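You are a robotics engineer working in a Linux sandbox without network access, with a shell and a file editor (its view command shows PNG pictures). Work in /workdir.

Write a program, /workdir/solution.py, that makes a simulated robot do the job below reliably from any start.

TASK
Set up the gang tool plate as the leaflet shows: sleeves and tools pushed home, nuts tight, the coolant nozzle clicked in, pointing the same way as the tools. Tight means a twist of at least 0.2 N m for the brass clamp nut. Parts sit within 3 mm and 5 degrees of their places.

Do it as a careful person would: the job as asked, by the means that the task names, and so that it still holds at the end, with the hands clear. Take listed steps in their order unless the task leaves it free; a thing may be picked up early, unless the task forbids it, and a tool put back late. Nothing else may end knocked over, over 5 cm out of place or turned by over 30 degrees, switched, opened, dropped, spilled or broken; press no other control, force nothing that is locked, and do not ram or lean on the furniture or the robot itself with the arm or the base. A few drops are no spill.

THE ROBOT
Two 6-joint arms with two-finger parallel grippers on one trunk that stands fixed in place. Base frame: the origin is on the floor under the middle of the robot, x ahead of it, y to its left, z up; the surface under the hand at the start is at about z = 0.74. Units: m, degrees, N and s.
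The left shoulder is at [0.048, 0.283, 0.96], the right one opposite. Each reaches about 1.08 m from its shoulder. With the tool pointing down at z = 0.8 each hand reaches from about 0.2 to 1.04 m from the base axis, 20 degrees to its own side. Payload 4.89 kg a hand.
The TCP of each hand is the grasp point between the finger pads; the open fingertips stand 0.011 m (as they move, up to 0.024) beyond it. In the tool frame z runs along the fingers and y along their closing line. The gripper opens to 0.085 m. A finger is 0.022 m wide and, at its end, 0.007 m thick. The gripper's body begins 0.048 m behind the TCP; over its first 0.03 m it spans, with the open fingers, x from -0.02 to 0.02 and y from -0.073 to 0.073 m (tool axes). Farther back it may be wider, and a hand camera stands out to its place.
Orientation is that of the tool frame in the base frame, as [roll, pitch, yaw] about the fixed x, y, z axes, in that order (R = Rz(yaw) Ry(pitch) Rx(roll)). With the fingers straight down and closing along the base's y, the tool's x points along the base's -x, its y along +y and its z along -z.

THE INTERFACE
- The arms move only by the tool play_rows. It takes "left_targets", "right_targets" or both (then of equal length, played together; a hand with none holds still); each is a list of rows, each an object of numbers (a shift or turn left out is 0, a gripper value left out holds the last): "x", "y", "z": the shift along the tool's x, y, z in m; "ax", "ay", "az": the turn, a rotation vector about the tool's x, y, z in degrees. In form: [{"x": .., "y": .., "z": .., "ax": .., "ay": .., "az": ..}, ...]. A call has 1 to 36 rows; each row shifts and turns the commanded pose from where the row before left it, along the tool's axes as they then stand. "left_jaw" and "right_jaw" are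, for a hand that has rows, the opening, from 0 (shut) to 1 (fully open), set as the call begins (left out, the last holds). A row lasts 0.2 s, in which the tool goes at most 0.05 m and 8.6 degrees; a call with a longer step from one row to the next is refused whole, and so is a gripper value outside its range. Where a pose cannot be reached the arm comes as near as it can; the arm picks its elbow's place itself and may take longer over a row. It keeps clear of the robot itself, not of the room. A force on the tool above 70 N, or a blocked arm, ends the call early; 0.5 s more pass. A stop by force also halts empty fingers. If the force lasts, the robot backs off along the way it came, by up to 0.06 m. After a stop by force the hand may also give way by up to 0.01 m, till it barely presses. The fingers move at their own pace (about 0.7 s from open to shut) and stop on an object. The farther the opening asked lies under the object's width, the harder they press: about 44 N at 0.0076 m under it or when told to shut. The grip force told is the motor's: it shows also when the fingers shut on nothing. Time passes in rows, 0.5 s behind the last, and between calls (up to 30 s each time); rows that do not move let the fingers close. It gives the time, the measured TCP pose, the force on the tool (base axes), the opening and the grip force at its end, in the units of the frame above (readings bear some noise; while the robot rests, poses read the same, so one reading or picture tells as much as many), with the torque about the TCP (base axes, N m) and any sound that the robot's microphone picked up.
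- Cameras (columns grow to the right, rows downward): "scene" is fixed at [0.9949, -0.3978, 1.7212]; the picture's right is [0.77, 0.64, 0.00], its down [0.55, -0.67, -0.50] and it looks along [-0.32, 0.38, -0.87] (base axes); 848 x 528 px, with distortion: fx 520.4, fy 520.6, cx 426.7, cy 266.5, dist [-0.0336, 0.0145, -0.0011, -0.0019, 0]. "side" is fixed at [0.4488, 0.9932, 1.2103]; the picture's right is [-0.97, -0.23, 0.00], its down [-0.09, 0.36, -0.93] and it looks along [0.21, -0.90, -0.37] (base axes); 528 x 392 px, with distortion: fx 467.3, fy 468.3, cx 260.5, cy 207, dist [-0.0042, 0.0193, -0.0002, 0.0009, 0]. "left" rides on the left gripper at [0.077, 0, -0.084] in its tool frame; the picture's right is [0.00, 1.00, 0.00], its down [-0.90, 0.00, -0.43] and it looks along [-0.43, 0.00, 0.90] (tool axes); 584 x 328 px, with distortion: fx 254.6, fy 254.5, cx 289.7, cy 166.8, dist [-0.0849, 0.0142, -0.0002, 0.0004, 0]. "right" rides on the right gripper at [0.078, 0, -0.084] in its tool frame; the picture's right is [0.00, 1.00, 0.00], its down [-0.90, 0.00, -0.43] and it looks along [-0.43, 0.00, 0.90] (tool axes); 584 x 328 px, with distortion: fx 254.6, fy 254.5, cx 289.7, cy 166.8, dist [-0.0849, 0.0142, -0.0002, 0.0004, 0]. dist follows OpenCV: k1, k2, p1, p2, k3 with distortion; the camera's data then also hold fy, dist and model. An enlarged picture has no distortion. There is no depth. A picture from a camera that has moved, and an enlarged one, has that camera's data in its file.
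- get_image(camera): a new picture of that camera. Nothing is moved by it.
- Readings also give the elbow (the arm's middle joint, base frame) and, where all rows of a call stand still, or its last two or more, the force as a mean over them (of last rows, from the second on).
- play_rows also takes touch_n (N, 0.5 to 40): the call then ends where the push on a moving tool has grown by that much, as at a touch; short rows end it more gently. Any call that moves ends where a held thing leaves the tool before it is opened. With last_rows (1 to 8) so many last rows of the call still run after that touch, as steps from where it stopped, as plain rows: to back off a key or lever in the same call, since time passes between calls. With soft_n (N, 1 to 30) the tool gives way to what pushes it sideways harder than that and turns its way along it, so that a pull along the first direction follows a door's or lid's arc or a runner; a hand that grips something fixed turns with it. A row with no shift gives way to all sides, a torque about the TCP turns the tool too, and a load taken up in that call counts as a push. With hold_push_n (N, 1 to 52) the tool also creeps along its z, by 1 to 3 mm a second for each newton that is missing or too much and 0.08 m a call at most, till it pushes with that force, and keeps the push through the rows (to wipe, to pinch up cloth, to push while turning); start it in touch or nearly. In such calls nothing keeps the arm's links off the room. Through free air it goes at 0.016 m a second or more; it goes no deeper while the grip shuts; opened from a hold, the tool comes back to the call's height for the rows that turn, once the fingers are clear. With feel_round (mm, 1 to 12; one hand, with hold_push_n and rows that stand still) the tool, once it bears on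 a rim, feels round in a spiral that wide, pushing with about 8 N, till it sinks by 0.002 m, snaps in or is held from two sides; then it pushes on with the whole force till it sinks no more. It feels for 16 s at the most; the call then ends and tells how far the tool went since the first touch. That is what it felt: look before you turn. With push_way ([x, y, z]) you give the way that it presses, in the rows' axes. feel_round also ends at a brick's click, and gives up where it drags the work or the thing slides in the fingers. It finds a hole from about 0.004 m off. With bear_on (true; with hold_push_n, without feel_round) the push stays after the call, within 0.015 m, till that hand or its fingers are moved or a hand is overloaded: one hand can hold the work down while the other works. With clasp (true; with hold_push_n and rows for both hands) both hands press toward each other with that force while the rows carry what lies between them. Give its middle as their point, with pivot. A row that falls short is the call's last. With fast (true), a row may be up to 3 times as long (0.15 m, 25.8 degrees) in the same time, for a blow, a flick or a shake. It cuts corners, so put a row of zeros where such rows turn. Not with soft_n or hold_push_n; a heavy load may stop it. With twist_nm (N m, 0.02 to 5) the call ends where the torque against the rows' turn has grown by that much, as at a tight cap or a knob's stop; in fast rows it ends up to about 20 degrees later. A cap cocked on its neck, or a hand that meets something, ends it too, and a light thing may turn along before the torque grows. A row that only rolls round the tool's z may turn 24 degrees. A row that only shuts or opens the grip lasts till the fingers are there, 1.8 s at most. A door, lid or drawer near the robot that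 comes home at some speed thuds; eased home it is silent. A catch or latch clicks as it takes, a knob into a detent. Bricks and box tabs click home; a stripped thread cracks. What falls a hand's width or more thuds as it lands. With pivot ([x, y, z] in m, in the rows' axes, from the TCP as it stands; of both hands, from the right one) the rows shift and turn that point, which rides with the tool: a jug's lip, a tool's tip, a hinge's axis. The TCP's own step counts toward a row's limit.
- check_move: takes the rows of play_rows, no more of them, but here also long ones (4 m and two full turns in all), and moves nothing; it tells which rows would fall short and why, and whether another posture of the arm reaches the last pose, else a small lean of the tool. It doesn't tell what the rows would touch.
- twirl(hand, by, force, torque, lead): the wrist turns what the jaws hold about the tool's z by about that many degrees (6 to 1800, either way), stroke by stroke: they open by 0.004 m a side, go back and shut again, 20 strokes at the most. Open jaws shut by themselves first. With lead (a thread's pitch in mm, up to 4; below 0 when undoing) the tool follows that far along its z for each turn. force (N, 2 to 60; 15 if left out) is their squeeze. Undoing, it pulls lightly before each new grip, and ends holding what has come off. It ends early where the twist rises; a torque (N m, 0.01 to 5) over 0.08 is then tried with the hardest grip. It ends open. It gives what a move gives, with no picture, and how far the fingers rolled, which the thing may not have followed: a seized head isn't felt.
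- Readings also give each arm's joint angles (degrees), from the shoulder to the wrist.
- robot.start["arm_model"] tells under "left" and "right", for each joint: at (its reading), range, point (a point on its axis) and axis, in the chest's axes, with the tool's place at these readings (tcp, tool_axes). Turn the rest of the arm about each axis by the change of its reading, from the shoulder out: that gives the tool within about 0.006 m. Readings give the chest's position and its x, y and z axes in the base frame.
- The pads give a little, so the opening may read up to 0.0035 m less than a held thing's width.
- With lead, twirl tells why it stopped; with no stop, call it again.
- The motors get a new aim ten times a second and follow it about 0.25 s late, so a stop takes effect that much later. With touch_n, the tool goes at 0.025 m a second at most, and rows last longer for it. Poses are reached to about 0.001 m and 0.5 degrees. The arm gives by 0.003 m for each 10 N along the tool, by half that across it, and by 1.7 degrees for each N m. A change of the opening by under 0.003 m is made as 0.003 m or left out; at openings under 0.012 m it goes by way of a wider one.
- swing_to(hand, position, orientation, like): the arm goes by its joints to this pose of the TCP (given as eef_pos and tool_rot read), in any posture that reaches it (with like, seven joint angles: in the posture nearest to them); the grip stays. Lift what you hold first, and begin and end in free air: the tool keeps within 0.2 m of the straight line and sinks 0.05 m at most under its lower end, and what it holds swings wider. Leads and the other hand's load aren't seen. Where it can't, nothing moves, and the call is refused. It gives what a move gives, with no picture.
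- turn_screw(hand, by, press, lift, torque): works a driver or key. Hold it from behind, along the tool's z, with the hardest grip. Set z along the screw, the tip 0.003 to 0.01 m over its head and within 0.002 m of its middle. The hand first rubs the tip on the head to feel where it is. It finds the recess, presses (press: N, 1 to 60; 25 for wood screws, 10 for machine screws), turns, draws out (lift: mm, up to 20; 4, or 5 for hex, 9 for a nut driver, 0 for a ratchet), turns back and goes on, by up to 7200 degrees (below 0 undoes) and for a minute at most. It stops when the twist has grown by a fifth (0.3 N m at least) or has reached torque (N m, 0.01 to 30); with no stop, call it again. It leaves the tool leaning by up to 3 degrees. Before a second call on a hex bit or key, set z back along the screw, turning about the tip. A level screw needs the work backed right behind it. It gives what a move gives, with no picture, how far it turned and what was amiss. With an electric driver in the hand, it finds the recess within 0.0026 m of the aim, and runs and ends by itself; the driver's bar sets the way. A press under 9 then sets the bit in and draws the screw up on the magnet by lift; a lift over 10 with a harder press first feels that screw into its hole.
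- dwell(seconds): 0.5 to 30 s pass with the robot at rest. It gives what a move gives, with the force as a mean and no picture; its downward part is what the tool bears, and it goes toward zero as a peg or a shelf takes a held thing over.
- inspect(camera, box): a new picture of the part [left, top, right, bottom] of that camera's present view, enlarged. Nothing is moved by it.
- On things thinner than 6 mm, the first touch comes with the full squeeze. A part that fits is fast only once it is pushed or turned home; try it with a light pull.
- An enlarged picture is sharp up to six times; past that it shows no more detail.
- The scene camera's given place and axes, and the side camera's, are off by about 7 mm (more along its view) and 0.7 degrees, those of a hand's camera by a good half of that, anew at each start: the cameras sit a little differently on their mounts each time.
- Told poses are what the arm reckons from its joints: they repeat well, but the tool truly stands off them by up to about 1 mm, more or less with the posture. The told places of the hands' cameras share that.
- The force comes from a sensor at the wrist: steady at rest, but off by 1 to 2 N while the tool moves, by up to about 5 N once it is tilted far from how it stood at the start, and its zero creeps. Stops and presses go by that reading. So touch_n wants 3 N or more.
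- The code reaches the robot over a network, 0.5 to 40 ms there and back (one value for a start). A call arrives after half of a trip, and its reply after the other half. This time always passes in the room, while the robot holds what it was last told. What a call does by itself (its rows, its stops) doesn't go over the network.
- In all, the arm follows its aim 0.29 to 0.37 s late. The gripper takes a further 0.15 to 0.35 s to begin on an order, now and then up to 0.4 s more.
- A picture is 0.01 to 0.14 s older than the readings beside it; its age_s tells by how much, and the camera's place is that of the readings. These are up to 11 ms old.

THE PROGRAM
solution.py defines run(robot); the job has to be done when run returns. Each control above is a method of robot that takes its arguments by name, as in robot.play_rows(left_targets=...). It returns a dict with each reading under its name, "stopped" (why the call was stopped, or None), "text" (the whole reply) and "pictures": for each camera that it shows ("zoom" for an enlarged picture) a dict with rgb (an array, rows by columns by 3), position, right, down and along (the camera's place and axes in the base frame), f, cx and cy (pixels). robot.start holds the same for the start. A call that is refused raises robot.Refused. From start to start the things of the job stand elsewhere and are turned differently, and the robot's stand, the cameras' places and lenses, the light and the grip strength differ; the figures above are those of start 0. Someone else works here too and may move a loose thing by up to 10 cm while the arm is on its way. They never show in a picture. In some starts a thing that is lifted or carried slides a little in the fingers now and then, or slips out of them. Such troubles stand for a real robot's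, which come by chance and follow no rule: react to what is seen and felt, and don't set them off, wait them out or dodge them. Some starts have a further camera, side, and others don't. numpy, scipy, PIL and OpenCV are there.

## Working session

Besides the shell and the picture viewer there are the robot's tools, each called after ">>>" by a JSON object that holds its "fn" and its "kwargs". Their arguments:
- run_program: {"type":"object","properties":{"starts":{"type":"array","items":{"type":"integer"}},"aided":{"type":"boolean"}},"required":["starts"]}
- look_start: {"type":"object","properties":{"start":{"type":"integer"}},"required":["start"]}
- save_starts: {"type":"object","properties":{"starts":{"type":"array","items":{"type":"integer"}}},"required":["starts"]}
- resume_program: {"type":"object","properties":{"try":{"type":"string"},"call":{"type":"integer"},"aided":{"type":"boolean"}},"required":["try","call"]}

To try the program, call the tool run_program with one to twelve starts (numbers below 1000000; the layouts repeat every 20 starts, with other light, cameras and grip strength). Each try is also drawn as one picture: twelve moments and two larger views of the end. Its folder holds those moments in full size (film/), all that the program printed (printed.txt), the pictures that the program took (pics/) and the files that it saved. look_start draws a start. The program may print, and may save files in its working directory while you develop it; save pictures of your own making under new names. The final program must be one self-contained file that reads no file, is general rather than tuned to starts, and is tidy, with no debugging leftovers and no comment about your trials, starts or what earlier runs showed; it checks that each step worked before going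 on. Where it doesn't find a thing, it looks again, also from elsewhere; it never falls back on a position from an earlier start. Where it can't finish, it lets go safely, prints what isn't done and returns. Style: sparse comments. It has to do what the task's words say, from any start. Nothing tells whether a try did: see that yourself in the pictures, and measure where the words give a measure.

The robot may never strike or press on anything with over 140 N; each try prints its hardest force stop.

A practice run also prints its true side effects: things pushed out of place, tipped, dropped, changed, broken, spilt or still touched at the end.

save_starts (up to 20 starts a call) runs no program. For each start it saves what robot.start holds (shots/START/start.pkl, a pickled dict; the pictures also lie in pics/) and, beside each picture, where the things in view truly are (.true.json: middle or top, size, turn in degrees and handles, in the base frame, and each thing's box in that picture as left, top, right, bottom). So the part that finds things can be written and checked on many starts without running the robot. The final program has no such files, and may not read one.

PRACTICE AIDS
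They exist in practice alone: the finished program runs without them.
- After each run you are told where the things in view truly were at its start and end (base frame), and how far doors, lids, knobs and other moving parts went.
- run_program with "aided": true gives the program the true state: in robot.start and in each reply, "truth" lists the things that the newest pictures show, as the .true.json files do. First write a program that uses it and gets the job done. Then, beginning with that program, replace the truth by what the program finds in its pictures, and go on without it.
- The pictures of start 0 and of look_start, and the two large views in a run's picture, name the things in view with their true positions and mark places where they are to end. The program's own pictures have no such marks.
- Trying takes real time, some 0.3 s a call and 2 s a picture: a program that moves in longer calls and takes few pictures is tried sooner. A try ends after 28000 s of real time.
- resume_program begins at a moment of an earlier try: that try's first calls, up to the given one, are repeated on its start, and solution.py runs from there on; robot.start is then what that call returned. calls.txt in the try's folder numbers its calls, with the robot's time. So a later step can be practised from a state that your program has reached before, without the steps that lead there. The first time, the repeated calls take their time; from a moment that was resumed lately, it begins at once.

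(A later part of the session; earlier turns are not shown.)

```bash
cd /workdir && sed -n 1,330p src/h_job.py
```

```text
# ---------------------------------------------------------------- handling

NUT_TORQUE = 0.35
THREAD_PITCH = 1.0
PATIENCE = 9
MOUTH = 3.5             # a part that is this far (mm) past a face has found its hole
# A try at a hole: its forces (N), and how far off (mm) the chamfers still meet.
POKES = {"holder": ((8, 11, 15), 1.4), "nut": ((5, 8, 12), 1.6), "nozzle": ((5, 14, 24, 36), 1.3),
         **{kind: ((4, 7, 11), 2.1) for kind in BORED}}


class Hole:
    """Where a hole and its face are likely to be (mm), from how deep the tries that missed it went."""

    TICKS = np.arange(-3.6, 3.7, 0.2)
    x, y, face = np.meshgrid(TICKS, TICKS, TICKS, indexing="ij")

    def __init__(self, guess, chamfer):
        self.chamfer = chamfer
        spread = (self.x - guess[0]) ** 2 + (self.y - guess[1]) ** 2
        self.chance = (np.exp(-spread / 0.9) + 0.03 * np.exp(-spread / 7)) * np.exp(-self.face ** 2 / 8)

    def likeliest(self):
        chance = gaussian_filter(self.chance.sum(2), 1.2)
        return np.r_[self.TICKS[list(np.unravel_index(chance.argmax(), chance.shape))], 0]

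    def level(self):
        return (self.chance * self.face).sum() / self.chance.sum()

    def missed(self, at, depth):
        """Takes in a try; gives the chance that it has come down on the chamfer."""
        off = np.hypot(self.x - at[0], self.y - at[1])
        error = depth - self.face - 0.85 * np.maximum(0, self.chamfer - off)
        chance = self.chance * (np.exp(-error ** 2 / 0.12) + 0.03) * (1 - 0.85 * np.exp(-(off / 0.5) ** 4))
        self.chance = gaussian_filter(chance / chance.sum(), 0.6)
        return self.chance[off < 0.9].sum()


class Job(Eyes):
    def __init__(self, robot):
        super().__init__(robot)
        self.done = set()
        self.failures = collections.Counter()
        self.bias = collections.defaultdict(lambda: np.zeros(3))        # where holes have lain, for each arm

    def close_on(self, arm, kind, hold, T):
        """Shuts the fingers on a part that the tool's pose T would hold just as planned."""
        arm.grip(0)
        shift = difference(inv(arm.pose) @ T @ hold.G, hold.G) * (1, 0, 1, 0, 1, 0)
        arm.kind, arm.hold = kind, hold._replace(G=nudged(hold.G, shift))
        LOG("closed", kind, arm.width, shift)
        if not arm.holding:
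            arm.grip(max(arm.width, hold.width) + 0.006)
            arm.kind = arm.hold = None
            raise Trouble(f"the fingers didn't close on the {kind}")

    def let_go(self, arm):
        arm.grip(arm.hold.width + 0.008)
        arm.kind = arm.hold = None
        self.back_off(arm)

    def back_off(self, arm):
        arm.move(backed(arm.aim, 0.03), speed=0.01)
        arm.move(backed(arm.aim, STANDOFF - 0.03))

    def reach_in(self, arm, T, start, past=0.0):
        """Moves the open hand along its axis onto T, by touch."""
        arm.settle(np.zeros(3), backed(T, start)[:3, 3], T[:3, 2], 0.0004)
        error = arm.aim @ inv(arm.pose)
        stopped = arm.move(backed(error @ T, 0.004), speed=0.005, touch_n=6)
        stopped = stopped or arm.move(backed(error @ T, -past), speed=0.001, touch_n=4)
        short = (T[:3, 3] - arm.pose[:3, 3]) @ T[:3, 2]
        LOG("reach_in", short, stopped)
        if short > 0.0035:
            raise Trouble("the fingers met something on their way in")
        if past and not stopped:
            arm.move(error @ T)

    def take_hold(self, pick):
        arm, part, H = pick.arm, pick.part, inv(pick.part.T) @ pick.T
        self.travel(arm, backed(pick.T, STANDOFF), max(pick.opening, 0.05))
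        part = self.identify(arm, [part.kind], apply(part.T, np.array(PATCHES[part.kind][1]) * MM), part)
        if part is None:
            self.bench.loose.remove(pick.part)
        self.scan(arm)
        if part not in self.bench.loose:
            raise Moved(f"the {pick.part.kind} isn't where it was")
        change = difference(part.T @ H, pick.T)
        if np.linalg.norm(change[:3]) > 0.007 or np.linalg.norm(change[3:]) > 0.12 or part.cradled != pick.part.cradled:
            raise Moved(f"the {part.kind} lies differently")
        T, hull = part.T @ H, apply(part.T, part.shape.hull())
        start = (hull[:, 2].max() + 0.004 - apply(T, empty_hand(pick.hold.width).ends)[:, 2].min()) / -T[2, 2]
        arm.move(backed(T, start), speed=0.02, jaw=pick.opening)
        arm.grip(pick.opening)
        view, screen = arm.view(hull), self.bench.screen(part.T[:3, 3], part)
        seen_at, score = max((fit([view], part.shape, guess, part.slack, reach=0.002, screen=screen)
                              for guess in part.guesses), key=lambda found: found[1])
        LOG("near", part.kind, score, difference(seen_at, part.T), view=view, T=seen_at)
        turned, part.T = angle(seen_at[:3, 2], part.T[:3, 2]) > 90, seen_at
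        if score < 0.4 or turned:
            self.back_off(arm)
            raise Moved(f"the {part.kind} lies differently")
        T = part.T @ H
        arm.move(backed(T, start))
        self.reach_in(arm, T, start, 0.002 if part.cradled else 0.0)
        self.close_on(arm, part.kind, pick.hold, T)
        self.bench.loose.remove(part)

    def fetch(self, pick):
        arm, kind = pick.arm, pick.part.kind
        self.take_hold(pick)
        arm.shift(0.004 * Z, speed=0.004)
        aside = self.planner.way_out(arm, self.hand(arm), pick.part)
        stopped = arm.move(aside, lifted(aside, self.hand(arm)), speed=0.005, touch_n=6)
        if not arm.holding:
            raise Trouble(f"the {kind} has slipped out of the fingers")
        if stopped:
            arm.shift((aside[2, 3] - 0.004 - arm.aim[2, 3]) * Z, speed=0.005)
            self.bench.loose.append(pick.part.at(arm.held))
            self.let_go(arm)
            raise Trouble(f"the {kind} has caught on something")

    def set_down(self, laying):
        arm, place = laying.arm, laying.T @ laying.hold.G
        self.travel(arm, lifted(place @ inv(arm.hold.G), self.hand(arm)))
        if arm.hold.width != HOSE_WIDTH:
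            self.look(arm, [place[:3, 3]])
        T = place @ inv(arm.hold.G)
        if angle(T[:3, 2], laying.T[:3, 2]) > 6:
            raise Trouble(f"the {arm.kind} has turned in the fingers")
        if arm.move(shifted(T, 0.006 * Z), touch_n=6) or not arm.holding:
            raise Trouble(f"the {arm.kind} hasn't come down to the table")
        arm.shift(-0.01 * Z, speed=0.001, touch_n=3.5)

    def lay(self, laying):
        self.set_down(laying)
        self.bench.loose.append(laying.part)
        self.let_go(laying.arm)

    def deepen(self, arm):
        """Rests a part that only the fingertips hold on the table, and takes it again further down."""
        kind, hold, laying = arm.kind, arm.hold, self.planner.laying(arm)
        if laying is None:
            return
        self.set_down(laying)
        self.bench.loose.append(laying.part)
        T, laid = shifted(arm.pose, (laying.part.T[2, 3] - arm.held[2, 3]) * Z), arm.hold.G
        deep = hold._replace(G=shifted(hold.G, -DEEPER * Z))
        arm.kind = arm.hold = None
        arm.grip(hold.width + 0.004)
        T = T @ laid @ inv(deep.G)
        arm.move(arm.aim @ inv(arm.pose) @ T, speed=0.002, touch_n=5)
        self.close_on(arm, kind, deep, T)
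        self.bench.loose.remove(laying.part)
        arm.shift(0.015 * Z, speed=0.005)

    def relocate(self, pick, laying):
        LOG("detour", pick.part.kind, pick.arm.name, pick.T, laying.T)
        self.fetch(pick)
        self.lay(laying)

    def roll_over(self, part):
        """Rolls the nozzle onto its usual side by its hose, or takes it to where there is room for that."""
        pick = self.planner.rolling(part, self.bench.cloud(part, near=part.middle))
        if pick is None:
            return self.relocate(*self.planner.detour(part, lambda *place: cost_of(self.planner.rolling(*place))))
        LOG("detour", "roll", pick.arm.name, pick.T)
        arm = pick.arm
        self.take_hold(pick)
        self.bench.loose.append(Part("nozzle", rolled(arm.held, ROLL[1])))
        G = arm.hold.G
        arm.play([rolled(arm.aim @ G, a) @ inv(G) for a in np.linspace(0, ROLL[0], 24)], touch_n=12)
        LOG("rolled", self.rig.last["stopped"], arm.width, arm.force)
        self.let_go(arm)

    def put_away(self, arm):
        """Lays down whatever the hand holds, or lowers it to the table as it hangs."""
        part, laying = Part(arm.kind, arm.held), self.planner.laying(arm)
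        if laying is not None:
            with contextlib.suppress(Trouble):
                return self.lay(laying)
        hand, cloud = self.hand(arm), self.bench.cloud()
        low = shifted(arm.aim, (TABLE + 0.002 - apply(arm.aim, hand.ends)[:, 2].min()) * Z)
        for at in itertools.islice(self.planner.spots(part), 30):
            T = shifted(low, (at - part.middle) * (1, 1, 0))
            if arm.holding and hand.room(arm, T, cloud) > 0.01 and arm.reaches(lifted(T, hand)):
                with contextlib.suppress(Trouble):
                    self.travel(arm, lifted(T, hand))
                break
        if arm.holding:
            arm.shift((low[2, 3] - arm.aim[2, 3] - 0.01) * Z, speed=0.003, touch_n=4)
        self.let_go(arm)

    def move_plate(self, steps):
        bench = self.bench
        pick, path, blockers = self.planner.plate_move(steps)
        LOG("plate_move", pick.arm.name, path[-1], [part.kind for part in blockers])
        if blockers:
            for part in blockers:
                if part in bench.loose:
                    self.relocate(*self.planner.detour(part, keep_out=path[::4] + path[-1:]))
            raise Moved("the plate's way has been cleared")
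        arm, before = pick.arm, bench.plate
        self.travel(arm, backed(pick.T, STANDOFF), pick.opening)
        if not self.watch_plate(self.scan(arm)):
            self.seek_plate(arm)
        if apart(before, bench.plate) > 0.007 or self.missing():
            raise Moved("things have changed around the plate")
        T = bench.plate @ inv(pick.hold.G)
        arm.move(backed(T, 0.06))
        self.reach_in(arm, T, 0.06)
        self.close_on(arm, "plate", pick.hold, T)
        rise = (0.011 + 0.001 * sum(kind == "holder" for kind, _ in bench.mounted)) * Z
        stopped = arm.shift(rise, speed=0.004) or arm.play([shifted(P @ inv(arm.hold.G), rise) for P in path], touch_n=12)
        if arm.holding:
            arm.shift(-rise, speed=0.002, touch_n=20)
        bench.plate = flat(*arm.held[:2, 3], heading(arm.held[:3, 0]))
        LOG("carried", stopped, bench.plate)
        arm.grip(pick.opening)
        arm.kind = arm.hold = None
        self.back_off(arm)
        if not self.watch_plate(arm.view(), 0.015, 4):
            self.seek_plate(arm)

    def bring(self, step):
        """Fetches a part for the step; None if a part first had to be laid somewhere else."""
        parts = [part for part in self.bench.loose if part.kind == step[0]]
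        self.planner.whim = min(self.failures[step], 3)
        pick = cheapest((pick.cost + apart(part.T, self.bench.plate), pick)
                        for part in parts for pick in self.planner.direct(step, part))
        if pick is not None:
            LOG("pick", step, pick[1].arm.name, pick[1].cost)
            self.fetch(pick[1])
            if pick[1].part.cradled:
                self.deepen(pick[1].arm)
            return pick[1].arm
        for part in parts:
            if part.kind == "nozzle" and upset(part) > 90:
                return self.roll_over(part)
            for thing, test in self.planner.clearings(step, part) + [(part, self.planner.handiness(step, part))]:
                try:
                    detour = self.planner.detour(thing, test)
                except Trouble:
                    continue
                return self.relocate(*detour)
        raise Trouble(f"there is no way to get at a {step[0]}")

    def before_seat(self, arm, step):
        seated = self.planner.seating(arm, arm.hold, step, care=0)
        if seated is None:
            raise Trouble(f"the {step[0]} can't be seated as it is held")
        return shifted(seated[1], run_up(step[0], self.bench.seat(*step)))

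    def to_go(self, arm, step):
        """The way in, and how far the held part still has to go along it."""
        goal, (sign, _, _) = self.bench.seat(*step), ENTRIES[step[0]]
        return sign * goal[:3, 2], (goal[:3, 3] - arm.held[:3, 3]) @ goal[:3, 2] * sign

    def line_up(self, arm, step):
        """Looks at the seat past the held part, then brings the part before it."""
        bench, (kind, station) = self.bench, step
        for _ in range(3):
            above = lifted(self.before_seat(arm, step), self.hand(arm))
            aside, cloud = unit(above[:3, 0] * (1, 1, 0)), bench.cloud(near=above[:3, 3])
            lookouts = [shifted(above, -d * aside) for d in (0.05, 0.035, 0.02)]
            self.travel(arm, next((T for T in lookouts if self.hand(arm).room(arm, T, cloud) > 0.004), above))
            view = self.look(arm, ring(bench.seat(*step)[:3, 3], 0.08))
            if not self.watch_plate(view):
                self.seek_plate(arm)
                continue
            if kind in BORED:
                bench.fit_holder(view, station)
            before = self.before_seat(arm, step)
            arm.move(lifted(before, self.hand(arm)), speed=0.012)
            if not arm.move(before, speed=0.005, touch_n=8):
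                return
        raise Trouble(f"the {kind} can't be brought before its seat")

    def enter(self, arm, step):
        """Takes the held part to its seat and starts it in."""
        kind, key = step[0], (arm.name, step[0] in BORED)
        for _ in range(2):
            hole = Hole(self.bias[key], POKES[kind][1])
            for tries in range(16):
                if tries % 8 == 0:
                    self.line_up(arm, step)
                found = self.poke(arm, step, hole)
                if found is not None:
                    self.bias[key] += 0.4 * (kind in BORED) * (np.clip(found, -1, 1) - self.bias[key])
                    return
        raise Trouble(f"the {kind} doesn't go in")

    def poke(self, arm, step, hole):
        """Tries the held part at the likeliest place for its hole; gives the offset (mm) if it has gone in."""
        kind, goal = step[0], self.bench.seat(*step)
        way, length, tip = self.to_go(arm, step)[0], ENTRIES[kind][1] * MM, np.array(ENTRIES[kind][2]) * MM
        forces, enough, depths, reckoned = POKES[kind][0], 0.009 if kind in BORED else 0.0045, [], False
        arm.settle(apply(arm.hold.G, tip), apply(goal, tip + hole.likeliest() * MM) - (length + 0.003) * way, way, 0.0003)
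        for force in forces:
            beyond = enough + 0.0015 + 0.0003 * (force - forces[0])
            arm.shift((self.to_go(arm, step)[1] - length + beyond) * way, speed=min(0.002, 0.00014 * force), touch_n=force)
            depth = length - self.to_go(arm, step)[1]
            depths.append(depth)
            offset = (apply(inv(goal) @ arm.held, tip) - tip) * (1, 1, 0) / MM
            LOG("poke", step, offset, depth * 1e3, force, arm.force)
            if not arm.holding:
                raise Trouble(f"the {kind} has slipped out of the fingers")
            if depth > enough:
                return offset
            yielding = kind == "nozzle" and (len(depths) == 1 or depth > depths[0] + 0.0005)
            if not yielding and depth / MM < hole.level() + MOUTH or force == forces[-1]:
                if reckoned or hole.missed(offset, depth / MM) < 0.45:
                    break
                reckoned = True
        arm.shift(-(depth + 0.005) * way, speed=0.002)
        return None

    def push_home(self, arm, step):
        """Pushes a holder, a sleeve or a tool ever harder till it goes no further."""
        kind = step[0]
        for force in (7, 10, 12, 14, 17, 20) if kind in BORED else (10, 16, 22, 28, 34, 40):
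            way, before = self.to_go(arm, step)
            arm.shift((max(before, 0) + 0.002 + 0.0003 * force) * way, speed=0.002 if before > 0.004 else 0.001,
                      touch_n=force)
            left = self.to_go(arm, step)[1]
            LOG("push", step, force, inv(self.bench.seat(*step)) @ arm.held, arm.force, self.rig.clicked)
            if not arm.holding or left < 0.003 and (kind == "holder" or before - left < 0.0008):
                break
```

```bash
cd /workdir && sed -n 331,600p src/h_job.py
```

```text
            if kind == "holder" and left < 0.013:
                self.wiggle(arm)
            elif left > 0.003:
                self.stir(arm, way, force)

    def click_in(self, arm):
        """Presses the nozzle down ever harder till it clicks."""
        for force in (*range(10, 51, 4), 50, 50):
            if self.rig.clicked or not arm.holding:
                break
            self.bear_down(arm, force)
        for _ in range(2):
            self.bear_down(arm, 0)
        if not self.rig.clicked and not arm.shift(0.02 * Z, speed=0.001, touch_n=9):
            raise Trouble("the nozzle hasn't gone in")

    def bear_down(self, arm, force):
        """Gives way to the force from the side, and brings the downward one nearer to this."""
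        felt = arm.force - arm.tare
        arm.shift(np.r_[0.0002 * felt[:2], 0.00033 * (felt[2] - force)], speed=0.001)
        LOG("push", "nozzle", force, inv(self.bench.seat("nozzle", 0)) @ arm.held, arm.force - arm.tare, self.rig.clicked)

    def stir(self, arm, way, force):
        """Circles while pressing on, which gets a part past a ledge that it has caught on."""
        start, across, give = arm.aim, swing(Z, way), force * (0.00015 + 0.00015 * abs(way[2]))
        arm.play([shifted(start, give * min(1, k / 10) * way + 0.0008 * across @ level(45 * k)) for k in range(1, 20)],
                 touch_n=min(40, force + 6))
        arm.move(shifted(start, way * ((arm.pose[:3, 3] - start[:3, 3]) @ way - 0.001)))

    def wiggle(self, arm):
        """Turns a holder to and fro about its stud till it finds the dowel."""
        stud = apply(inv(arm.pose) @ arm.held, np.array((*STUD_HOLE, 0)) * MM)
        centre = pose(apply(arm.aim, stud))
        start = shifted(arm.aim, -0.002 * Z)
        arm.move(*[centre @ pose(R=turn(Z, a)) @ inv(centre) @ start for a in (3, -3, 0)], spin=1.0)

    def twirl(self, arm, by, force, torque):
        """Turns a nut; tells whether the twist has risen to the torque."""
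        reply = self.rig.call("twirl", hand=arm.name, by=by, force=force, torque=torque, lead=THREAD_PITCH * by / abs(by))
        arm.resync()
        LOG("twirl", reply["text"][reply["text"].index("chest axes") + 70:], arm.pose, arm.width)
        return "rose to the torque" in reply["text"]

    def loosen(self, step):
        """Undoes a tight nut by a turn, so that its holder frees the sleeve."""
        arm = self.regrip(step)
        arm.kind = arm.hold = None
        self.bench.mounted[step] = shifted(seat(*step), THREAD_PITCH * MM * Z)
        self.done.discard(step)
        self.twirl(arm, -360, 40, 4 * NUT_TORQUE)
        arm.grip(0.038)
        self.back_off(arm)

    def tighten(self, arm, step):
        """Runs the nut down its stud till it is tight on the holder."""
        bench, hold = self.bench, holds(resting("nut", RESTS["nut"][0], (0, 0), 0))[0]
        bench.mounted[step] = inv(bench.plate) @ arm.held
        arm.kind = arm.hold = None
        for _ in range(8):
            if arm.pose[2, 2] > -0.9996 or arm.width > 0.03:
                arm.grip(0.038)
                goal = bench.seat(*step)
                height = max(0.0, (bench.plate @ bench.mounted[step])[2, 3] - goal[2, 3] - 0.001)
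                R = down(heading(arm.aim[:3, 0]))
                T = pose(goal[:3, 3] + height * Z, R @ hold.G[:3, :3]) @ inv(hold.G)
                arm.move(shifted(T, 0.002 * Z), T, speed=0.002)
                arm.settle(np.zeros(3), T[:3, 3], -Z)
            tight = self.twirl(arm, 720, 15, NUT_TORQUE)
            view = arm.view(ring(bench.seat(*step)[:3, 3], 0.05))
            bench.fit_holder(view, step[1])
            self.watch_plate(view, 0.002, 0)
            T = self.measure(view, step)
            if T is None:
                break
            bench.mounted[step] = T
            if tight:
                if T[2, 3] - seat(*step)[2, 3] < 0.0015:
                    return self.back_off(arm)
                self.twirl(arm, -240, 40, 4 * NUT_TORQUE)
        arm.grip(0.038)
        raise Trouble("the nut hasn't come tight")

    def regrip(self, step):
        """Takes hold again of a part that is on the plate but not home."""
        bench, mounted = self.bench, self.bench.mounted
        part = Part(step[0], bench.plate @ mounted[step])
        bench.mounted = {other: T for other, T in mounted.items() if other != step}
        if step[0] in BORED:
            part.T[:3, :3] = bench.seat(*step)[:3, :3]
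            bench.mounted.pop(("sleeve", step[1]), None)
        pick = first_grasp(part, self.planner.seatable(step), bench.cloud(near=part.middle))[0]
        bench.mounted = mounted
        if pick is None:
            raise Trouble(f"there is no room to take hold of the {step[0]}")
        arm, H = pick.arm, inv(bench.plate) @ pick.T
        self.travel(arm, backed(pick.T, STANDOFF), pick.opening)
        if not self.watch_plate(arm.view(ring(part.middle, 0.07))):
            self.seek_plate(arm)
            raise Moved("the plate has moved")
        arm.move(backed(bench.plate @ H, 0.04))
        self.reach_in(arm, bench.plate @ H, 0.04)
        self.close_on(arm, step[0], pick.hold, bench.plate @ H)
        del bench.mounted[step]
        if step[0] == "nozzle":
            goal = bench.seat(*step)
            arm.move(pose(arm.held[:3, 3], goal[:3, :3]) @ inv(arm.hold.G), speed=0.002, spin=2)
        return arm

    def note(self, step, T):
        """Enters where a part has been seen on the plate, if at all; tells whether that is home."""
        kind, mounted = step[0], self.bench.mounted
        if T is None:
            mounted.pop(step, None)
            return False
        goal = seat(*step, None if kind == "holder" else mounted.get(("holder", step[1])))
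        error = inv(goal) @ T
        proud = -ENTRIES[kind][0] * error[2, 3]
        straight = kind not in ("holder", "nozzle") or angle(error[:3, 0], X) < 3.5
        home = straight and proud < (0.0018 if kind in BORED else 0.0028)
        mounted[step] = T if not home else flat(*T[:2, 3], heading(T[:3, 0]), goal[2, 3]) if kind == "holder" else goal
        return home

    def check(self, arm, steps):
        """Measures parts on the plate from where the hand is; tells whether they are all home."""
        bench = self.bench
        view = arm.view(np.vstack([ring(bench.seat(*step)[:3, 3], 0.06) for step in steps]
                                  + [apply(bench.seat(*step), SHAPES[step[0]].hull()) for step in steps]))
        if not self.watch_plate(view, 0.008, 2):
            self.seek_plate(arm)
            raise Moved("the plate has moved")
        amiss = []
        for step in steps:
            held_up = step[0] in ("holder", "nozzle") or ("holder", step[1]) in bench.mounted
            if held_up and step[0] in BORED:
                bench.fit_holder(view, step[1], step)
            if not self.note(step, self.measure(view, step) if held_up else None):
                amiss.append(step)
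        self.done -= set(amiss)
        return not amiss

    def review(self, steps):
        """Looks over these parts' places on the plate, station by station."""
        steps = [step for step in steps if step[0] != "holder" or step not in self.done]
        for station in range(4):
            for here in ([step for step in steps if step[1] == station and step[0] != "nozzle"],
                         [step for step in steps if step[0] == "nozzle" and station == 3]):
                if here:
                    arm, T = self.planner.viewpoint(here[0])
                    self.travel(arm, T, OPEN)
                    self.check(arm, here)

    def located(self, step):
        return step in self.bench.mounted or any(part.kind == step[0] for part in self.bench.loose)

    def work(self, step):
        bench, steps = self.bench, [s for s in STEPS if s not in self.done]
        if bench.plate is not None and (self.failures[step] >= 1 or not self.located(step)):
            self.review([step])
        if bench.plate is None or not self.located(step):
            self.survey()
            if bench.plate is None or not self.located(step):
                raise Trouble(f"the {step[0]} or the plate is not to be seen")
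        limit, care = 1.6 + 0.4 * len(bench.mounted), 1 if bench.mounted else 2
        if not self.planner.workable(bench.plate, steps, limit, care, self.rig.arms):
            self.move_plate(steps)
            raise Moved("the plate has been moved to where there is room")
        if step[0] in BORED and ("nut", step[1]) in self.done:
            self.loosen(("nut", step[1]))
        covered, tool = [step], (LEAFLET_ORDER[step[1]], step[1])
        if step[0] == "sleeve" and step in bench.mounted and tool in bench.mounted:
            covered, step = [step, tool], tool          # the tool's collar pushes the sleeve
        if step in bench.mounted:
            arm = self.regrip(step)
        else:
            arm = self.bring(step)
            if arm is None:
                raise Moved("a part has been laid somewhere else")
            self.rig.clicked = False
            self.enter(arm, step)
        if step[0] == "nut":
            arm.shift(-(self.to_go(arm, step)[1] + 0.001) * Z, speed=0.001, touch_n=4)
            self.tighten(arm, step)
        else:
            if step[0] == "nozzle":
                self.click_in(arm)
            else:
                self.push_home(arm, step)
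            goal = bench.seat(*step)
            way, left = self.to_go(arm, step)
            if arm.holding:
                bench.mounted[step] = inv(bench.plate) @ shifted(goal, -max(left, 0) * way)
            self.let_go(arm)
        unheard = step[0] == "nozzle" and not self.rig.clicked and self.failures[step] < PATIENCE - 2
        if not self.check(arm, covered) or unheard:
            raise Trouble(f"the {step[0]} isn't home")
        self.done.update(covered)

    def recover(self):
        """Frees the hands and looks at the place where things went wrong."""
        for arm in self.rig.arms:
            if arm.holding:
                self.put_away(arm)
            elif arm.aim[2, 3] < 1.03:
                if arm.hold is not None:
                    arm.grip(arm.hold.width + 0.008)
                arm.kind = arm.hold = None
                if apply(arm.pose, self.hand(arm).ends)[:, 2].min() < TABLE + CLEAR - 0.01:
                    self.back_off(arm)
                x, y, _ = arm.aim[:3, 3]
                T = pose((np.clip(x - 0.06, 0.45, 0.74), y, 1.04), down(180))
                if arm.reaches(T):
                    self.travel(arm, T, OPEN)
                    self.scan(arm)

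    def attempt(self, step, action):
        try:
            action(step)
            return True
        except Moved as news:
            LOG("moved", step, news)
            self.failures[step] += 0.3
            self.bench.disturbed |= self.failures[step] > 1
        except Trouble as trouble:
            LOG("trouble", step, trouble)
            self.failures[step] += 1
            self.bench.disturbed = True
            for _ in range(3):
                try:
                    self.recover()
                    if self.failures[step] % 3 >= 2 or self.missing() and self.failures[step] < 2:
                        self.survey()
                    break
                except Trouble as trouble:
                    LOG("recovery", trouble)
        return False

    def run(self):
        for arm in self.rig.arms:
            self.attempt(arm, self.calibrate)
        for stage in (tuple(STEPS[:12]), tuple(STEPS[:16]), tuple(STEPS)):
            reviewed = False
            while self.failures[stage] < 3 and not (reviewed and self.done.issuperset(stage)):
                step = next((step for step in stage if step not in self.done), None)
                if step is None:
                    reviewed = self.attempt(stage, self.review)
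                    self.failures[stage] += 0.5
                elif self.failures[step] < PATIENCE:
                    self.attempt(step, self.work)
                    reviewed = False
                else:
                    break
        for arm in self.rig.arms:
            self.attempt(arm, self.park)
        undone = [f"{kind} {station + 1}" for kind, station in STEPS if (kind, station) not in self.done]
        print("Not done: " + ", ".join(undone) if undone else "The gang tool plate is set up.")


def run(robot):
    Job(robot).run()
```

```bash
cd /workdir && cat src/e_bench.py src/g_eyes.py
```

```text
# ---------------------------------------------------------------- what is on the bench

CELL = 0.005
CELLS = np.stack(np.meshgrid(np.arange(0.22, 1.3, CELL), np.arange(-0.85, 0.87, CELL), [TABLE],
                             indexing="ij"), -1)[:, :, 0]
EASEL_CLOUD = EASEL.points(0.012)
EASEL_CLOUD = EASEL_CLOUD[EASEL_CLOUD[:, 2] > -0.001]


def seen(views, masks):
    """The cells of the table's plane that lie in the mask in any of the views."""
    layer = np.zeros(CELLS.shape[:2], bool)
    for view, mask in zip(views, masks):
        uv = view.project(CELLS.reshape(-1, 3)).reshape(*layer.shape, 2)
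        layer |= view.inside(uv) & (view.sample(uv, (mask & ~view.own_hand).astype(np.float32)) > 0.6)
    return layer


def bare_table(views):
    table = seen(views, (view.masks["table"] for view in views))
    return cv2.morphologyEx(table.astype(np.uint8), cv2.MORPH_OPEN, np.ones((2, 2))) > 0


def share(layer, yaw, *boxes):
    """For each cell, the mean of a map over boxes (x0, x1, y0, y1 in mm) laid there at this yaw."""
    r = int(np.ceil(max(np.hypot(max(-b[0], b[1]), max(-b[2], b[3])) for b in boxes) * MM / CELL))
    i, j = np.mgrid[-r:r + 1, -r:r + 1] * CELL / MM
    c, s, _ = level(yaw)
    u, v = c * i + s * j, c * j - s * i
    kernel = np.any([(u >= x0) & (u <= x1) & (v >= y0) & (v <= y1) for x0, x1, y0, y1 in boxes], axis=0)
    return cv2.filter2D(layer.astype(np.float32), -1, (kernel / kernel.sum()).astype(np.float32),
                        borderType=cv2.BORDER_REPLICATE)


def peaks(merits, yaws, least, count, spacing):
    """The best places, well apart, in maps of merit for each yaw."""
    merit, which = np.max(merits, axis=0), np.argmax(merits, axis=0)
    for _ in range(count):
        at = np.unravel_index(merit.argmax(), merit.shape)
        if merit[at] < least:
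            return
        yield flat(*CELLS[at][:2], yaws[which[at]])
        merit[np.linalg.norm(CELLS - CELLS[at], axis=-1) < spacing] = -1


def within(T, P, boxes):
    """Whether any of the points lies in one of the boxes (mm) of the frame T."""
    u, v, _ = apply(inv(T), P).T / MM
    return any(((u >= x0) & (u <= x1) & (v >= y0) & (v <= y1)).any() for x0, x1, y0, y1 in boxes)


class Hand:
    """The hand at some opening, with what it holds, for checks of room."""

    def __init__(self, width, load=None, G=None):
        self.shape = hand_shape(width)
        ends = finger_shape(width)
        self.body = np.vstack(self.shape.corners()[len(ends.solids):])
        if load is not None:
            self.shape.add(load, G, edges=False)
            ends.add(load, G, edges=False)
        self.ends = ends.hull()
        hull = self.shape.hull()
        self.low, self.high = hull.min(0) - 0.03, hull.max(0) + 0.03

    def room(self, arm, T, cloud, floor=0.0008):
        """The gap to the nearest obstacle, up to 2 cm; below zero where the pose can't be taken."""
        stance = posture(arm.side, T)
        if stance is None or stance[3][:, 2].min() < TABLE + 0.12:
            return -1.0
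        if apply(T, self.ends)[:, 2].min() < TABLE + floor or apply(T, self.body)[:, 2].min() < TABLE + floor + 0.008:
            return -1.0
        local = (cloud[:, :3] - T[:3, 3]) @ T[:3, :3]
        near = ((local > self.low) & (local < self.high)).all(1)
        gap = (self.shape.distance(local[near]) - cloud[near, 3]).min(initial=0.02)
        tall = cloud[cloud[:, 2] > stance[3][:, 2].min() - 0.09, :3]
        return min(gap, np.linalg.norm(tall[:, None] - stance[3], axis=-1).min(initial=1.0) - 0.07)


@functools.lru_cache(maxsize=64)
def empty_hand(width):
    return Hand(width)


def padded(P, pad):
    return np.c_[P, np.full(len(P), pad)]


class Bench:
    def __init__(self):
        self.plate = None
        self.mounted = {}           # (kind, station): pose on the plate
        self.loose = []
        self.cradles = []           # the parts as they lay in them
        self.disturbed = False      # whether parts may have fallen or been knocked
        self.easels = []
        self.top = self.free = np.zeros(CELLS.shape[:2], bool)
        self.fixed = np.zeros((0, 4))

    def seat(self, kind, station):
        return self.plate @ seat(kind, station, self.mounted.get(("holder", station)))

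    def assembly(self, *without):
        shape = Shape().add(PLATE, np.eye(4))
        for step, T in self.mounted.items():
            if step not in without:
                shape.add(SHAPES[step[0]], T)
        return shape

    def screen(self, around, without=None, plate=True):
        """The known things that may hide something at this place."""
        shape = Shape()
        for part in self.loose:
            if part is not without and np.linalg.norm(part.T[:3, 3] - around) < 0.25:
                shape.add(part.shape, part.T, edges=False)
        if plate and self.plate is not None and np.linalg.norm(self.plate[:3, 3] - around) < 0.3:
            shape.add(self.assembly(), self.plate, edges=False)
        return shape

    def cloud(self, target=None, movable=True, plate=True, near=None, on_board=True, radius=0.14):
        """Points on the obstacles other than the target, each with the gap that it asks for."""
        fixed = self.fixed
        if on_board and target is not None:
            coarse = (np.linalg.norm(fixed[:, :3] - target.middle, axis=1) < 0.075) & (fixed[:, 3] == 0)
            if not target.cradled and target.floor != TABLE + BOARD:
                coarse &= (fixed[:, 2] > TABLE + 2 * BOARD) & any(apart(c.T, target.T) < 0.11 for c in self.cradles)
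            posts = [padded(apply(c.T, POSTS[c.kind]), 0.0005) for c in self.cradles if not target.cradled]
            fixed = np.vstack([fixed[~coarse]] + posts)
        clouds = [fixed] + [padded(apply(part.T, CLOUDS[part.kind]), 0.0025) for part in self.loose
                            if part is not target and (movable or part.cradled)]
        if plate and self.plate is not None:
            clouds.append(padded(apply(self.plate, CLOUDS["plate"]), 0.0003))
            clouds += [padded(apply(self.plate @ T, CLOUDS[kind]), 0.0003) for (kind, _), T in self.mounted.items()]
        cloud = np.vstack(clouds)
        if near is not None:
            cloud = cloud[np.linalg.norm(cloud[:, :2] - near[:2], axis=1) < radius + 2 * (cloud[:, 2] - TABLE)]
        return cloud

    def known_pixels(self, view, grow=3, holders=True):
        things = [(part.shape, part.T) for part in self.loose] + [(EASEL, T) for T in self.easels]
        if self.plate is not None:
            things += [(SHAPES[kind], self.plate @ T) for (kind, _), T in self.mounted.items() if holders or kind != "holder"]
        mask = np.zeros(view.rgb.shape[:2], bool)
        for shape, T in things:
            mask |= view.covered(shape, T)
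        return widened(mask, grow)

    def floors(self, view, at):
        """The heights of what a part at this place may lie on."""
        around = view.project(ring(at, 0.028) + ring(at, 0.04))
        floors = [floor for floor, colour in ((TABLE + BOARD, "wood"), (TABLE, "table"))
                  if view.sample(around, view.masks[colour].astype(np.float32)).mean() > 0.2]
        if self.plate is not None and within(self.plate, [at], [(-165, 165, -45, 45)]):
            floors.append(TABLE + 0.016)
        return floors or [TABLE]

    def read(self, view, kinds, at, known, second_view):
        """The likeliest part of these kinds at a place in a close view, and its score."""
        floors, screen = self.floors(view, at), self.screen(at, known)
        found = [] if known is None else [polished(view, known, screen)]
        if not found or found[0][1] < 0.75:
            found += [recognise(view, kind, at, floors, screen) for kind in kinds]
        part, score = max(found, key=lambda reading: reading[1])
        sure = score > 0.6 and self.has_cradle(part) if part.cradled else score > 0.74
        other = self.disturbed and not sure and second_view()
        if not other:
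            return part, score
        found = [rated([view, other], part, screen) for part, _ in found if not part.cradled or self.has_cradle(part)]
        for kind in kinds:
            part, score = recognise_askew([view, other], kind, at, screen)
            lowest = apply(part.T, part.shape.hull())[:, 2].min()
            part.floor = max((floor for floor in floors if floor < lowest + 0.004), default=TABLE)
            found.append((part, score * (TABLE - 0.008 < lowest < TABLE + 0.065)))
        return max(found, key=lambda reading: reading[1] - 0.1 * reading[0].askew)

    def has_cradle(self, part):
        return any(c.kind == part.kind and apart(c.T, part.T) < 0.008 and angle(c.T[:3, 2], part.T[:3, 2]) < 12
                   for c in self.cradles)

    def chart(self, views):
        """Maps the free table top, the easels, the plate and all else from overlapping wide views."""
        table, wood = bare_table(views), seen(views, (view.masks["wood"] for view in views))
        _, labels, stats, _ = cv2.connectedComponentsWithStats(table.astype(np.uint8))
        cells = np.argwhere(labels == 1 + stats[1:, 4].argmax())[:, ::-1].astype(np.int32)
        self.top = cv2.fillConvexPoly(np.zeros(table.shape, np.uint8), cv2.convexHull(cells), 1) > 0
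        self.find_easels(views, seen(views, (view.masks["pale"] for view in views)) & ~table, table)
        self.find_plate(views)
        known = [self.known_pixels(view, 4) for view in views]
        if self.plate is not None:
            known = [mask | view.covered(PLATE, self.plate, 4) for view, mask in zip(views, known)]
        other = seen(views, (~mask for mask in known)) & ~table
        other = cv2.morphologyEx(other.astype(np.uint8), cv2.MORPH_OPEN, np.ones((3, 3))) > 0
        self.free = self.top & ~other
        clutter = other & widened(self.top, 6)
        board = widened(~widened(~widened(wood, 4), 16), 22)
        clouds = [padded(CELLS[cells] + height * Z, 0.0) for cells, height in (
            (clutter, BOARD), (clutter & ~(board & widened(table, 3)), 0.028), (clutter & ~widened(wood, 3), 0.042))]
        for T in self.easels:
            clouds.append(padded(apply(T, EASEL_CLOUD), 0.008))
            u, v, _ = np.moveaxis(apply(inv(T), CELLS), -1, 0)
            self.free &= ~((u > -0.005) & (abs(v) < 0.22))
        ahead = self.easels[0] if self.easels else flat(0, 0, 0)
        back = apply(inv(ahead), CELLS[self.top])[:, 0].max()
        wall = grid((Y, 1.0, 0.025), (Z, 0.3, 0.025)) + (back + 0.005, 0, 0.3)
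        self.fixed = np.vstack(clouds + [padded(apply(ahead, wall), 0.01)])

    def find_easels(self, views, pale, table):
        yaws = np.arange(-36, 37, 3)
        merits = [share(pale, yaw, (5, 110, -205, 205)) - share(pale, yaw, (-25, -5, -205, 205))
                  + 0.5 * share(table, yaw, (-25, -5, -205, 205), (0, 40, 220, 240), (0, 40, -240, -220)) for yaw in yaws]
        self.easels = []
        for T in peaks(merits, yaws, 1.05, 2, 0.3):
            if T[0, 3] > 0.65:
                showing = sorted(views, key=lambda view: -len(view.outline(EASEL, T)[0]))[:3]
                self.easels.append(fit(showing, EASEL, T, (8, 8, 0.1, 0.01, 0.01, 2), reach=0.01)[0])

    def find_plate(self, views):
        solid = seen(views, (~view.masks["wood"] for view in views)) & ~bare_table(views) & self.top
        solid &= seen(views, (view.masks["pale"] for view in views)) | ~seen(views, (view.masks["wood"] for view in views))
        for T in self.easels:
            u, v, _ = np.moveaxis(apply(inv(T), CELLS), -1, 0)
            solid = solid & ~((u > 0) & (abs(v) < 0.24))
        yaws, best = np.arange(0, 180, 3), (None, 0.5)
        rim = [(-175, 175, 43, 60), (-175, 175, -60, -43), (163, 180, -43, 43), (-180, -163, -43, 43)]
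        merits = [share(solid, yaw, (-152, 152, -32, 32)) - 0.6 * share(solid, yaw, *rim) for yaw in yaws]
        for guess in [self.plate] * (self.plate is not None) + list(peaks(merits, yaws, 0.5, 5, 0.12)):
            for T in (guess, guess @ pose(R=turn(Z, 180))):
                showing = sorted(views, key=lambda view: -view.outline(PLATE, T)[3].sum())[:3]
                found = [self.fit_plate(view, T, 0.03, 6) for view in showing]
                score = np.mean([score for _, score in found])
                if score > best[1]:
                    best = max(found, key=lambda f: f[1])[0], score
            if best[1] > 0.72:
                break
        self.plate = best[0]
        if self.plate is not None:
            self.loose = [part for part in self.loose
                          if self.assembly().distance(apply(inv(self.plate) @ part.T, CORES[part.kind])).min() > -0.003]

    def fit_plate(self, view, T, play, turns):
        """The plate's pose in a view, sought within play (m) and turns (degrees) of T, and its score."""
        shape, screen, step = self.assembly(), self.screen(T[:3, 3], plate=False), max(0.001, play / 15)
        shifts = grid((T[:3, 0], play, step), (T[:3, 1], 0.6 * play, step))
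        tried = [slide(view, shape, T @ pose(R=turn(Z, yaw)), shifts, step, screen)
                 for yaw in np.arange(-turns, turns + 0.1, 1.0)]
        starts = [T] + [start for start, _ in sorted(tried, key=lambda found: -found[1])[:3]]
        slack = (play / MM / 5, play / MM / 5, 1, 0.1, 0.1, 2)
        fits = [fit([view], shape, start, slack, reach=2 * step, screen=screen, prior=T) for start in starts]
        found, score = max(fits, key=lambda fitted: fitted[1] - 0.04 * min(1.0, apart(fitted[0], T) / 0.002))
        hand = pose(view.tool[:3, 3])
        found = hand @ pose(R=swing(found[:3, 2], Z)) @ inv(hand) @ found       # the camera's tilt is about the pads
        return flat(found[0, 3], found[1, 3], heading(found[:3, 0])), score

    def fit_holder(self, view, station, *without):
        """Follows how a holder, with what it carries, has turned on its stud."""
        key, stud = ("holder", station), pose(np.array((*STUD_HOLE, 22)) * MM)
        riders = [step for step in self.mounted if step[1] == station and step[0] not in ("nut", "nozzle")]
        shape, before = Shape(), self.mounted[key]
        for step in riders:
            if step not in without:
                shape.add(SHAPES[step[0]], inv(before @ stud) @ self.mounted[step])
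        screen = Shape().add(self.assembly(*(set(riders) - set(without))), self.plate, edges=False)
        start = self.plate @ pose((seat(*key) @ stud)[:3, 3], before[:3, :3])
        T, score = max((fit([view], shape, start @ pose(R=turn(Z, a)), (0.3, 0.3, 0.3, 0.05, 0.05, 1.2), None, 0.0015,
                            screen, start) for a in (0, -1.5, 1.5)), key=lambda found: found[1])
        if score > 0.45:
            T = inv(self.plate) @ T
            now = flat(*T[:2, 3], heading(T[:3, 0]), (before @ stud)[2, 3]) @ inv(stud)
            for step in riders:
                self.mounted[step] = now @ inv(before) @ self.mounted[step]
        return score


# ---------------------------------------------------------------- looking

class Moved(Trouble):
    """Something is not where it was, so the step has to be planned anew."""


LOOKOUTS = (
    ((0.5, 0.5, 1.1, 20), (0.7, 0.5, 1.1, 12), (0.82, 0.42, 1.08, -5), (0.8, 0.12, 1.08, -8),
     (0.68, 0.12, 1.1, 10), (0.5, 0.12, 1.1, 20)),
    ((0.45, 0.32, 1.06, 15), (0.6, 0.62, 1.06, 5), (0.8, 0.58, 1.06, 0), (0.76, 0.28, 1.06, -15),
     (0.72, 0.0, 1.06, 0), (0.62, 0.3, 1.06, 15), (0.56, -0.02, 1.06, 10)),
)


class Eyes:
    """Moves the hands about above the bench and keeps track of what their cameras show."""

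    def __init__(self, robot):
        self.rig, self.bench = Rig(robot), Bench()
        self.planner = Planner(self.bench, self.rig.arms)
        self.duds = []

    def hand(self, arm, jaw=None):
        if arm.hold is None:
            return empty_hand(round(max(arm.width, jaw or 0), 3))
        return Hand(arm.hold.width, SHAPES[arm.kind], arm.hold.G)

    def travel(self, arm, goal, jaw=None):
        for other in self.rig.arms:
            if other is not arm:
                self.park(other)
        self.fly(arm, goal, jaw)

    def fly(self, arm, goal, jaw=None):
        stations = self.planner.way(arm, goal, self.hand(arm, jaw))
        if jaw is not None and stations[0][2, 3] > arm.aim[2, 3] + 0.005:
            arm.move(stations[0])
        stopped = arm.move(*stations, speed=0.04 if arm.hold is None else 0.025, jaw=jaw)
        if arm.hold is not None and not arm.holding:
            raise Trouble(f"the {arm.kind} has slipped out of the fingers")
        if not stopped and arm.astray(goal):
            arm.resync()
            stopped = arm.move(goal, speed=0.01, touch_n=10)
        if stopped or arm.astray(goal):
            arm.resync()
            raise Trouble(f"the {arm.name} hand didn't get there: {stopped}")
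        arm.tare = arm.force

    def park(self, arm):
        place = pose((0.42, 0.56 * arm.side, 1.08), down(180))
        if apart(arm.aim, place) > 0.01:
            self.fly(arm, place)

    def calibrate(self, arm):
        for x, y in ((0.55, 0.3), (0.6, 0.1), (0.65, 0.45)):
            self.travel(arm, pose((x, y * arm.side, 1.1), down(180, -10)))
            views = []
            for width in (0.02, 0.05, OPEN):
                arm.grip(width)
                views.append(arm.view(apply(arm.pose, pad_shape(width).edges[:, :3])))
            correction = calibrate(views)
            LOG("calibrate", arm.name, correction)
            if correction is not None:
                arm.correction = correction
                return

    def missing(self):
        have = collections.Counter([part.kind for part in self.bench.loose] + [kind for kind, _ in self.bench.mounted])
        return collections.Counter(kind for kind, _ in STEPS) - have

    def survey(self):
        views, self.duds = [], []
        for lookouts in LOOKOUTS:
            for arm in self.rig.arms:
                for x, y, z, lean in lookouts:
                    self.travel(arm, pose((x, y * arm.side, z), down(180, lean)), OPEN)
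                    views.append(self.scan(arm))
            self.bench.chart(views)
            LOG("survey", self, views)
            if self.bench.plate is not None and self.bench.easels and not self.missing():
                break

    def scan(self, arm):
        """Brings the list of loose parts up to date from one wide view."""
        bench, view = self.bench, arm.view()
        for part in list(bench.loose):
            shown = painted_share(view, part.kind, part.T, bench.screen(part.T[:3, 3], part), 0.9)
            if shown is not None and shown < 0.15 and filled_share(view, part.kind, part.T) < 0.6:
                LOG("gone", part.kind, part.T, view=view)
                bench.loose.remove(part)
        blind = view.own_hand.copy()
        blind[:2], blind[-2:], blind[:, :2], blind[:, -2:] = True, True, True, True
        ground = (view.bare > 0) | (bench.plate is not None and view.covered(PLATE, bench.plate))
        for colour in ("blue", "red", "green", "bronze", "gold", "dark"):
            kinds = [kind for kind, patch in PATCHES.items() if patch[0] == colour]
            sizes = min(PATCHES[kind][2] for kind in kinds), max(PATCHES[kind][3] for kind in kinds)
            tried = []
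            while len(tried) < 8 and any(self.missing()[kind] for kind in kinds):
                known = bench.known_pixels(view)
                taken = bench.known_pixels(view, holders=False) if bench.disturbed and colour != "dark" else known
                places = [at for at in blotches(view, view.masks[colour] & ~taken & ~view.own_hand, *sizes,
                                                ground | known, widened(blind, 2))
                          if all(np.linalg.norm(at - p) > 0.015 for p in tried)
                          and sum(np.linalg.norm(at - p) < 0.02 for p in self.duds) < 3]
                if not places:
                    break
                tried.append(places[0])
                if self.identify(arm, kinds, places[0]) is None:
                    self.duds.append(places[0])
        return view

    def identify(self, arm, kinds, at, known=None):
        """Takes a close look at a patch of colour and enters the part that it belongs to."""
        bench, radius = self.bench, 0.045 if kinds[-1] in ("holder", "sleeve", "nut") else 0.075
        view = arm.view(ring(at, radius))
        part, score = bench.read(view, kinds, at, known, lambda: self.glance(arm, view.eye, at, radius, known))
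        LOG("identify", kinds, at, part, score, view=view)
        if score < (0.54 if known is None and not (bench.disturbed and part.kind in TOOLS) else 0.45):
            return None
        bench.loose = [p for p in bench.loose if p is not known and np.linalg.norm(p.middle - part.middle) > 0.018
                       and not (p.kind == part.kind and p.kind not in ("holder", "sleeve", "nut"))] + [part]
        if part.cradled and not bench.disturbed:
            bench.cradles = [c for c in bench.cradles if np.linalg.norm(c.middle - part.middle) > 0.03] + [part]
        return part

    def glance(self, arm, eye, at, radius, known):
        """A close view of a place from some way aside, after which the hand comes back; None if there is no room."""
        back, hand, cloud, options = arm.aim, self.hand(arm), self.bench.cloud(), []
        around = np.array(ring(at, radius) + ring(at + 0.05 * unit(eye - at), radius))
        middle, things = (around + 2 * at) / 3, self.bench.screen(at, known)
        for way, reach, rise in itertools.product(range(0, 360, 30), (0.05, 0.1, 0.16), (0, 0.05)):
            T = shifted(lifted(back, hand), reach * level(way) + rise * Z)
            arm.lens.T = T @ arm.mount
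            hidden = Shape().add(finger_shape(arm.width), T).add(things, np.eye(4)).hides(arm.lens.eye, middle)
            shown = (arm.lens.inside(arm.lens.project(middle), 15) & ~hidden).mean()
            if shown > 0.4 and hand.room(arm, T, cloud) > 0.008:
                options.append((-shown ** 2 * min(28, angle(eye - at, arm.lens.eye - at)) + 20 * (reach + rise), T))
        if not options:
            return None
        self.fly(arm, cheapest(options)[1])
        view = arm.view(around)
        LOG("glance", angle(eye - at, view.eye - at), view=view)
        self.fly(arm, back)
        return view

    def look(self, arm, around=None):
        """A picture for which the held part, if there is one, has been measured anew."""
        if arm.hold is None:
            return arm.view(around)
        if not arm.holding:
            raise Trouble(f"the {arm.kind} has slipped out of the fingers")
        shape = SHAPES[arm.kind]
        if around is None:
            view = arm.view()
        else:
            view = arm.view(np.vstack([around, apply(arm.held, shape.hull())]))
            T, score = fit_held(view, arm.kind, arm.held, arm.pose)
            LOG("held", arm.kind, score, difference(inv(arm.pose) @ T, arm.hold.G), view=view, T=T)
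            if score < 0.35:
                raise Trouble(f"the {arm.kind} sits oddly in the fingers")
            arm.hold = arm.hold._replace(G=inv(arm.pose) @ T)
        view.carries(shape, arm.held)
        return view

    def watch_plate(self, view, play=0.005, turns=1):
        """Updates the plate's pose; tells whether it is still about where it was."""
        T, score = self.bench.fit_plate(view, self.bench.plate, play, turns)
        LOG("plate", score, difference(T, self.bench.plate), view=view, T=T)
        there = score > 0.42 - 0.004 * len(self.bench.mounted)
        if there:
            self.bench.plate = T
        return there

    def seek_plate(self, arm):
        x, y, _ = self.bench.plate[:3, 3]
        views, before = [], self.bench.plate
        for dx, dy in ((-0.1, 0.08), (-0.1, -0.08), (-0.2, 0)):
            T = pose((min(x + dx, 0.72), y + dy, 1.06), down(180))
            if arm.reaches(T):
                self.travel(arm, T)
                views.append(self.look(arm))
        if views:
            self.bench.find_plate(views)
        if not views or self.bench.plate is None:
            self.bench.plate = before
            raise Trouble("the plate is not to be seen")

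    def measure(self, view, step):
        """The pose on the plate of a part that has been put on; None if it isn't there."""
        (kind, _), bench = step, self.bench
        goal, (sign, length, _) = bench.seat(*step), ENTRIES[kind]
        screen = Shape().add(bench.assembly(step), bench.plate, edges=False)
        out = np.outer(np.arange(0, length, 0.5) * MM, -sign * goal[:3, 2])
        jet, swivels = apply(goal, [np.array(JET) * MM]), [np.eye(3)]
        slack = (0.3, 0.6, 3, 1.0, 0.6, 0.01) if kind in BORED else (0.2, 0.2, 3, 0.3, 0.3, 2 if kind == "holder" else 0.01)
        if kind == "nozzle" and view.inside(view.project(jet))[0] and not view.screen.hides(view.eye, jet)[0]:
            swivels = [turn(Z, a) for a in range(-36, 37, 6)] + [turn(level(a), 2) for a in range(0, 360, 45)]
            slack = (0.5, 0.5, 1.5, 2, 2, 5)
        starts = [slide(view, SHAPES[kind], goal @ pose(R=R), out, 0.001, screen)[0] for R in swivels]
        starts += [goal, max((shifted(goal, d) for d in out[::2]),
                             key=lambda T: painted_share(view, kind, T, screen, 0.08) or 0.0)]
        fits = [fit([view], SHAPES[kind], T, slack, goal[:3, :3], 0.0015, screen) for T in starts]
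        T, score, shown = max(((T, score, painted_share(view, kind, T, screen, 0.08)) for T, score in fits),
                              key=lambda found: found[1] + (found[2] or 0.0))
        LOG("measure", step, score, shown, inv(goal) @ T, view=view, T=T)
        score += 0.2 * (step in bench.mounted)
        there = score > (0.52 if kind == "holder" else 0.3) and score + (0.6 if shown is None else shown) > 1.05
        return inv(bench.plate) @ T if there else None


def fit_held(view, kind, T, tool):
    """The pose of a held part, which can only have slid along the pads and turned between them."""
    shape, frame = SHAPES[kind], tool[:3, :3]
    if kind != "holder" and abs(T[:3, 2] @ tool[:3, 1]) < 0.5:
        frame = np.stack([T[:3, 2], tool[:3, 1], np.cross(T[:3, 2], tool[:3, 1])], 1)
    roll = 3 if kind == "nozzle" else 0.05
    steady = fit([view], shape, T, (0.7, 0.2, 0.3, roll, 0.4, 0.3), frame, 0.0015)
    if steady[1] > 0.66:
        return steady
    pads, sight = tool @ pose((0, 0, fingertip(view.width) - 0.01)), unit(T[:3, 3] - view.eye)
    shifts = grid((tool[:3, 0], 0.01, 0.001), (tool[:3, 2], 0.012, 0.001))
    tried = [slide(view, shape, pads @ pose(R=turn(Y, a)) @ inv(pads) @ T, shifts, 0.001) for a in range(-36, 37, 4)]
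    slid = max((fit([view], shape, start, (2, 0.2, 2, roll, 3, 0.3), frame, 0.0015)
                for start in [steady[0]] + [T for T, _ in sorted(tried, key=lambda found: -found[1])[:3]]),
               key=lambda found: found[1] - 15 * abs(difference(found[0], T)[:3] @ sight))
    return slid if slid[1] > steady[1] + 0.15 else steady
```

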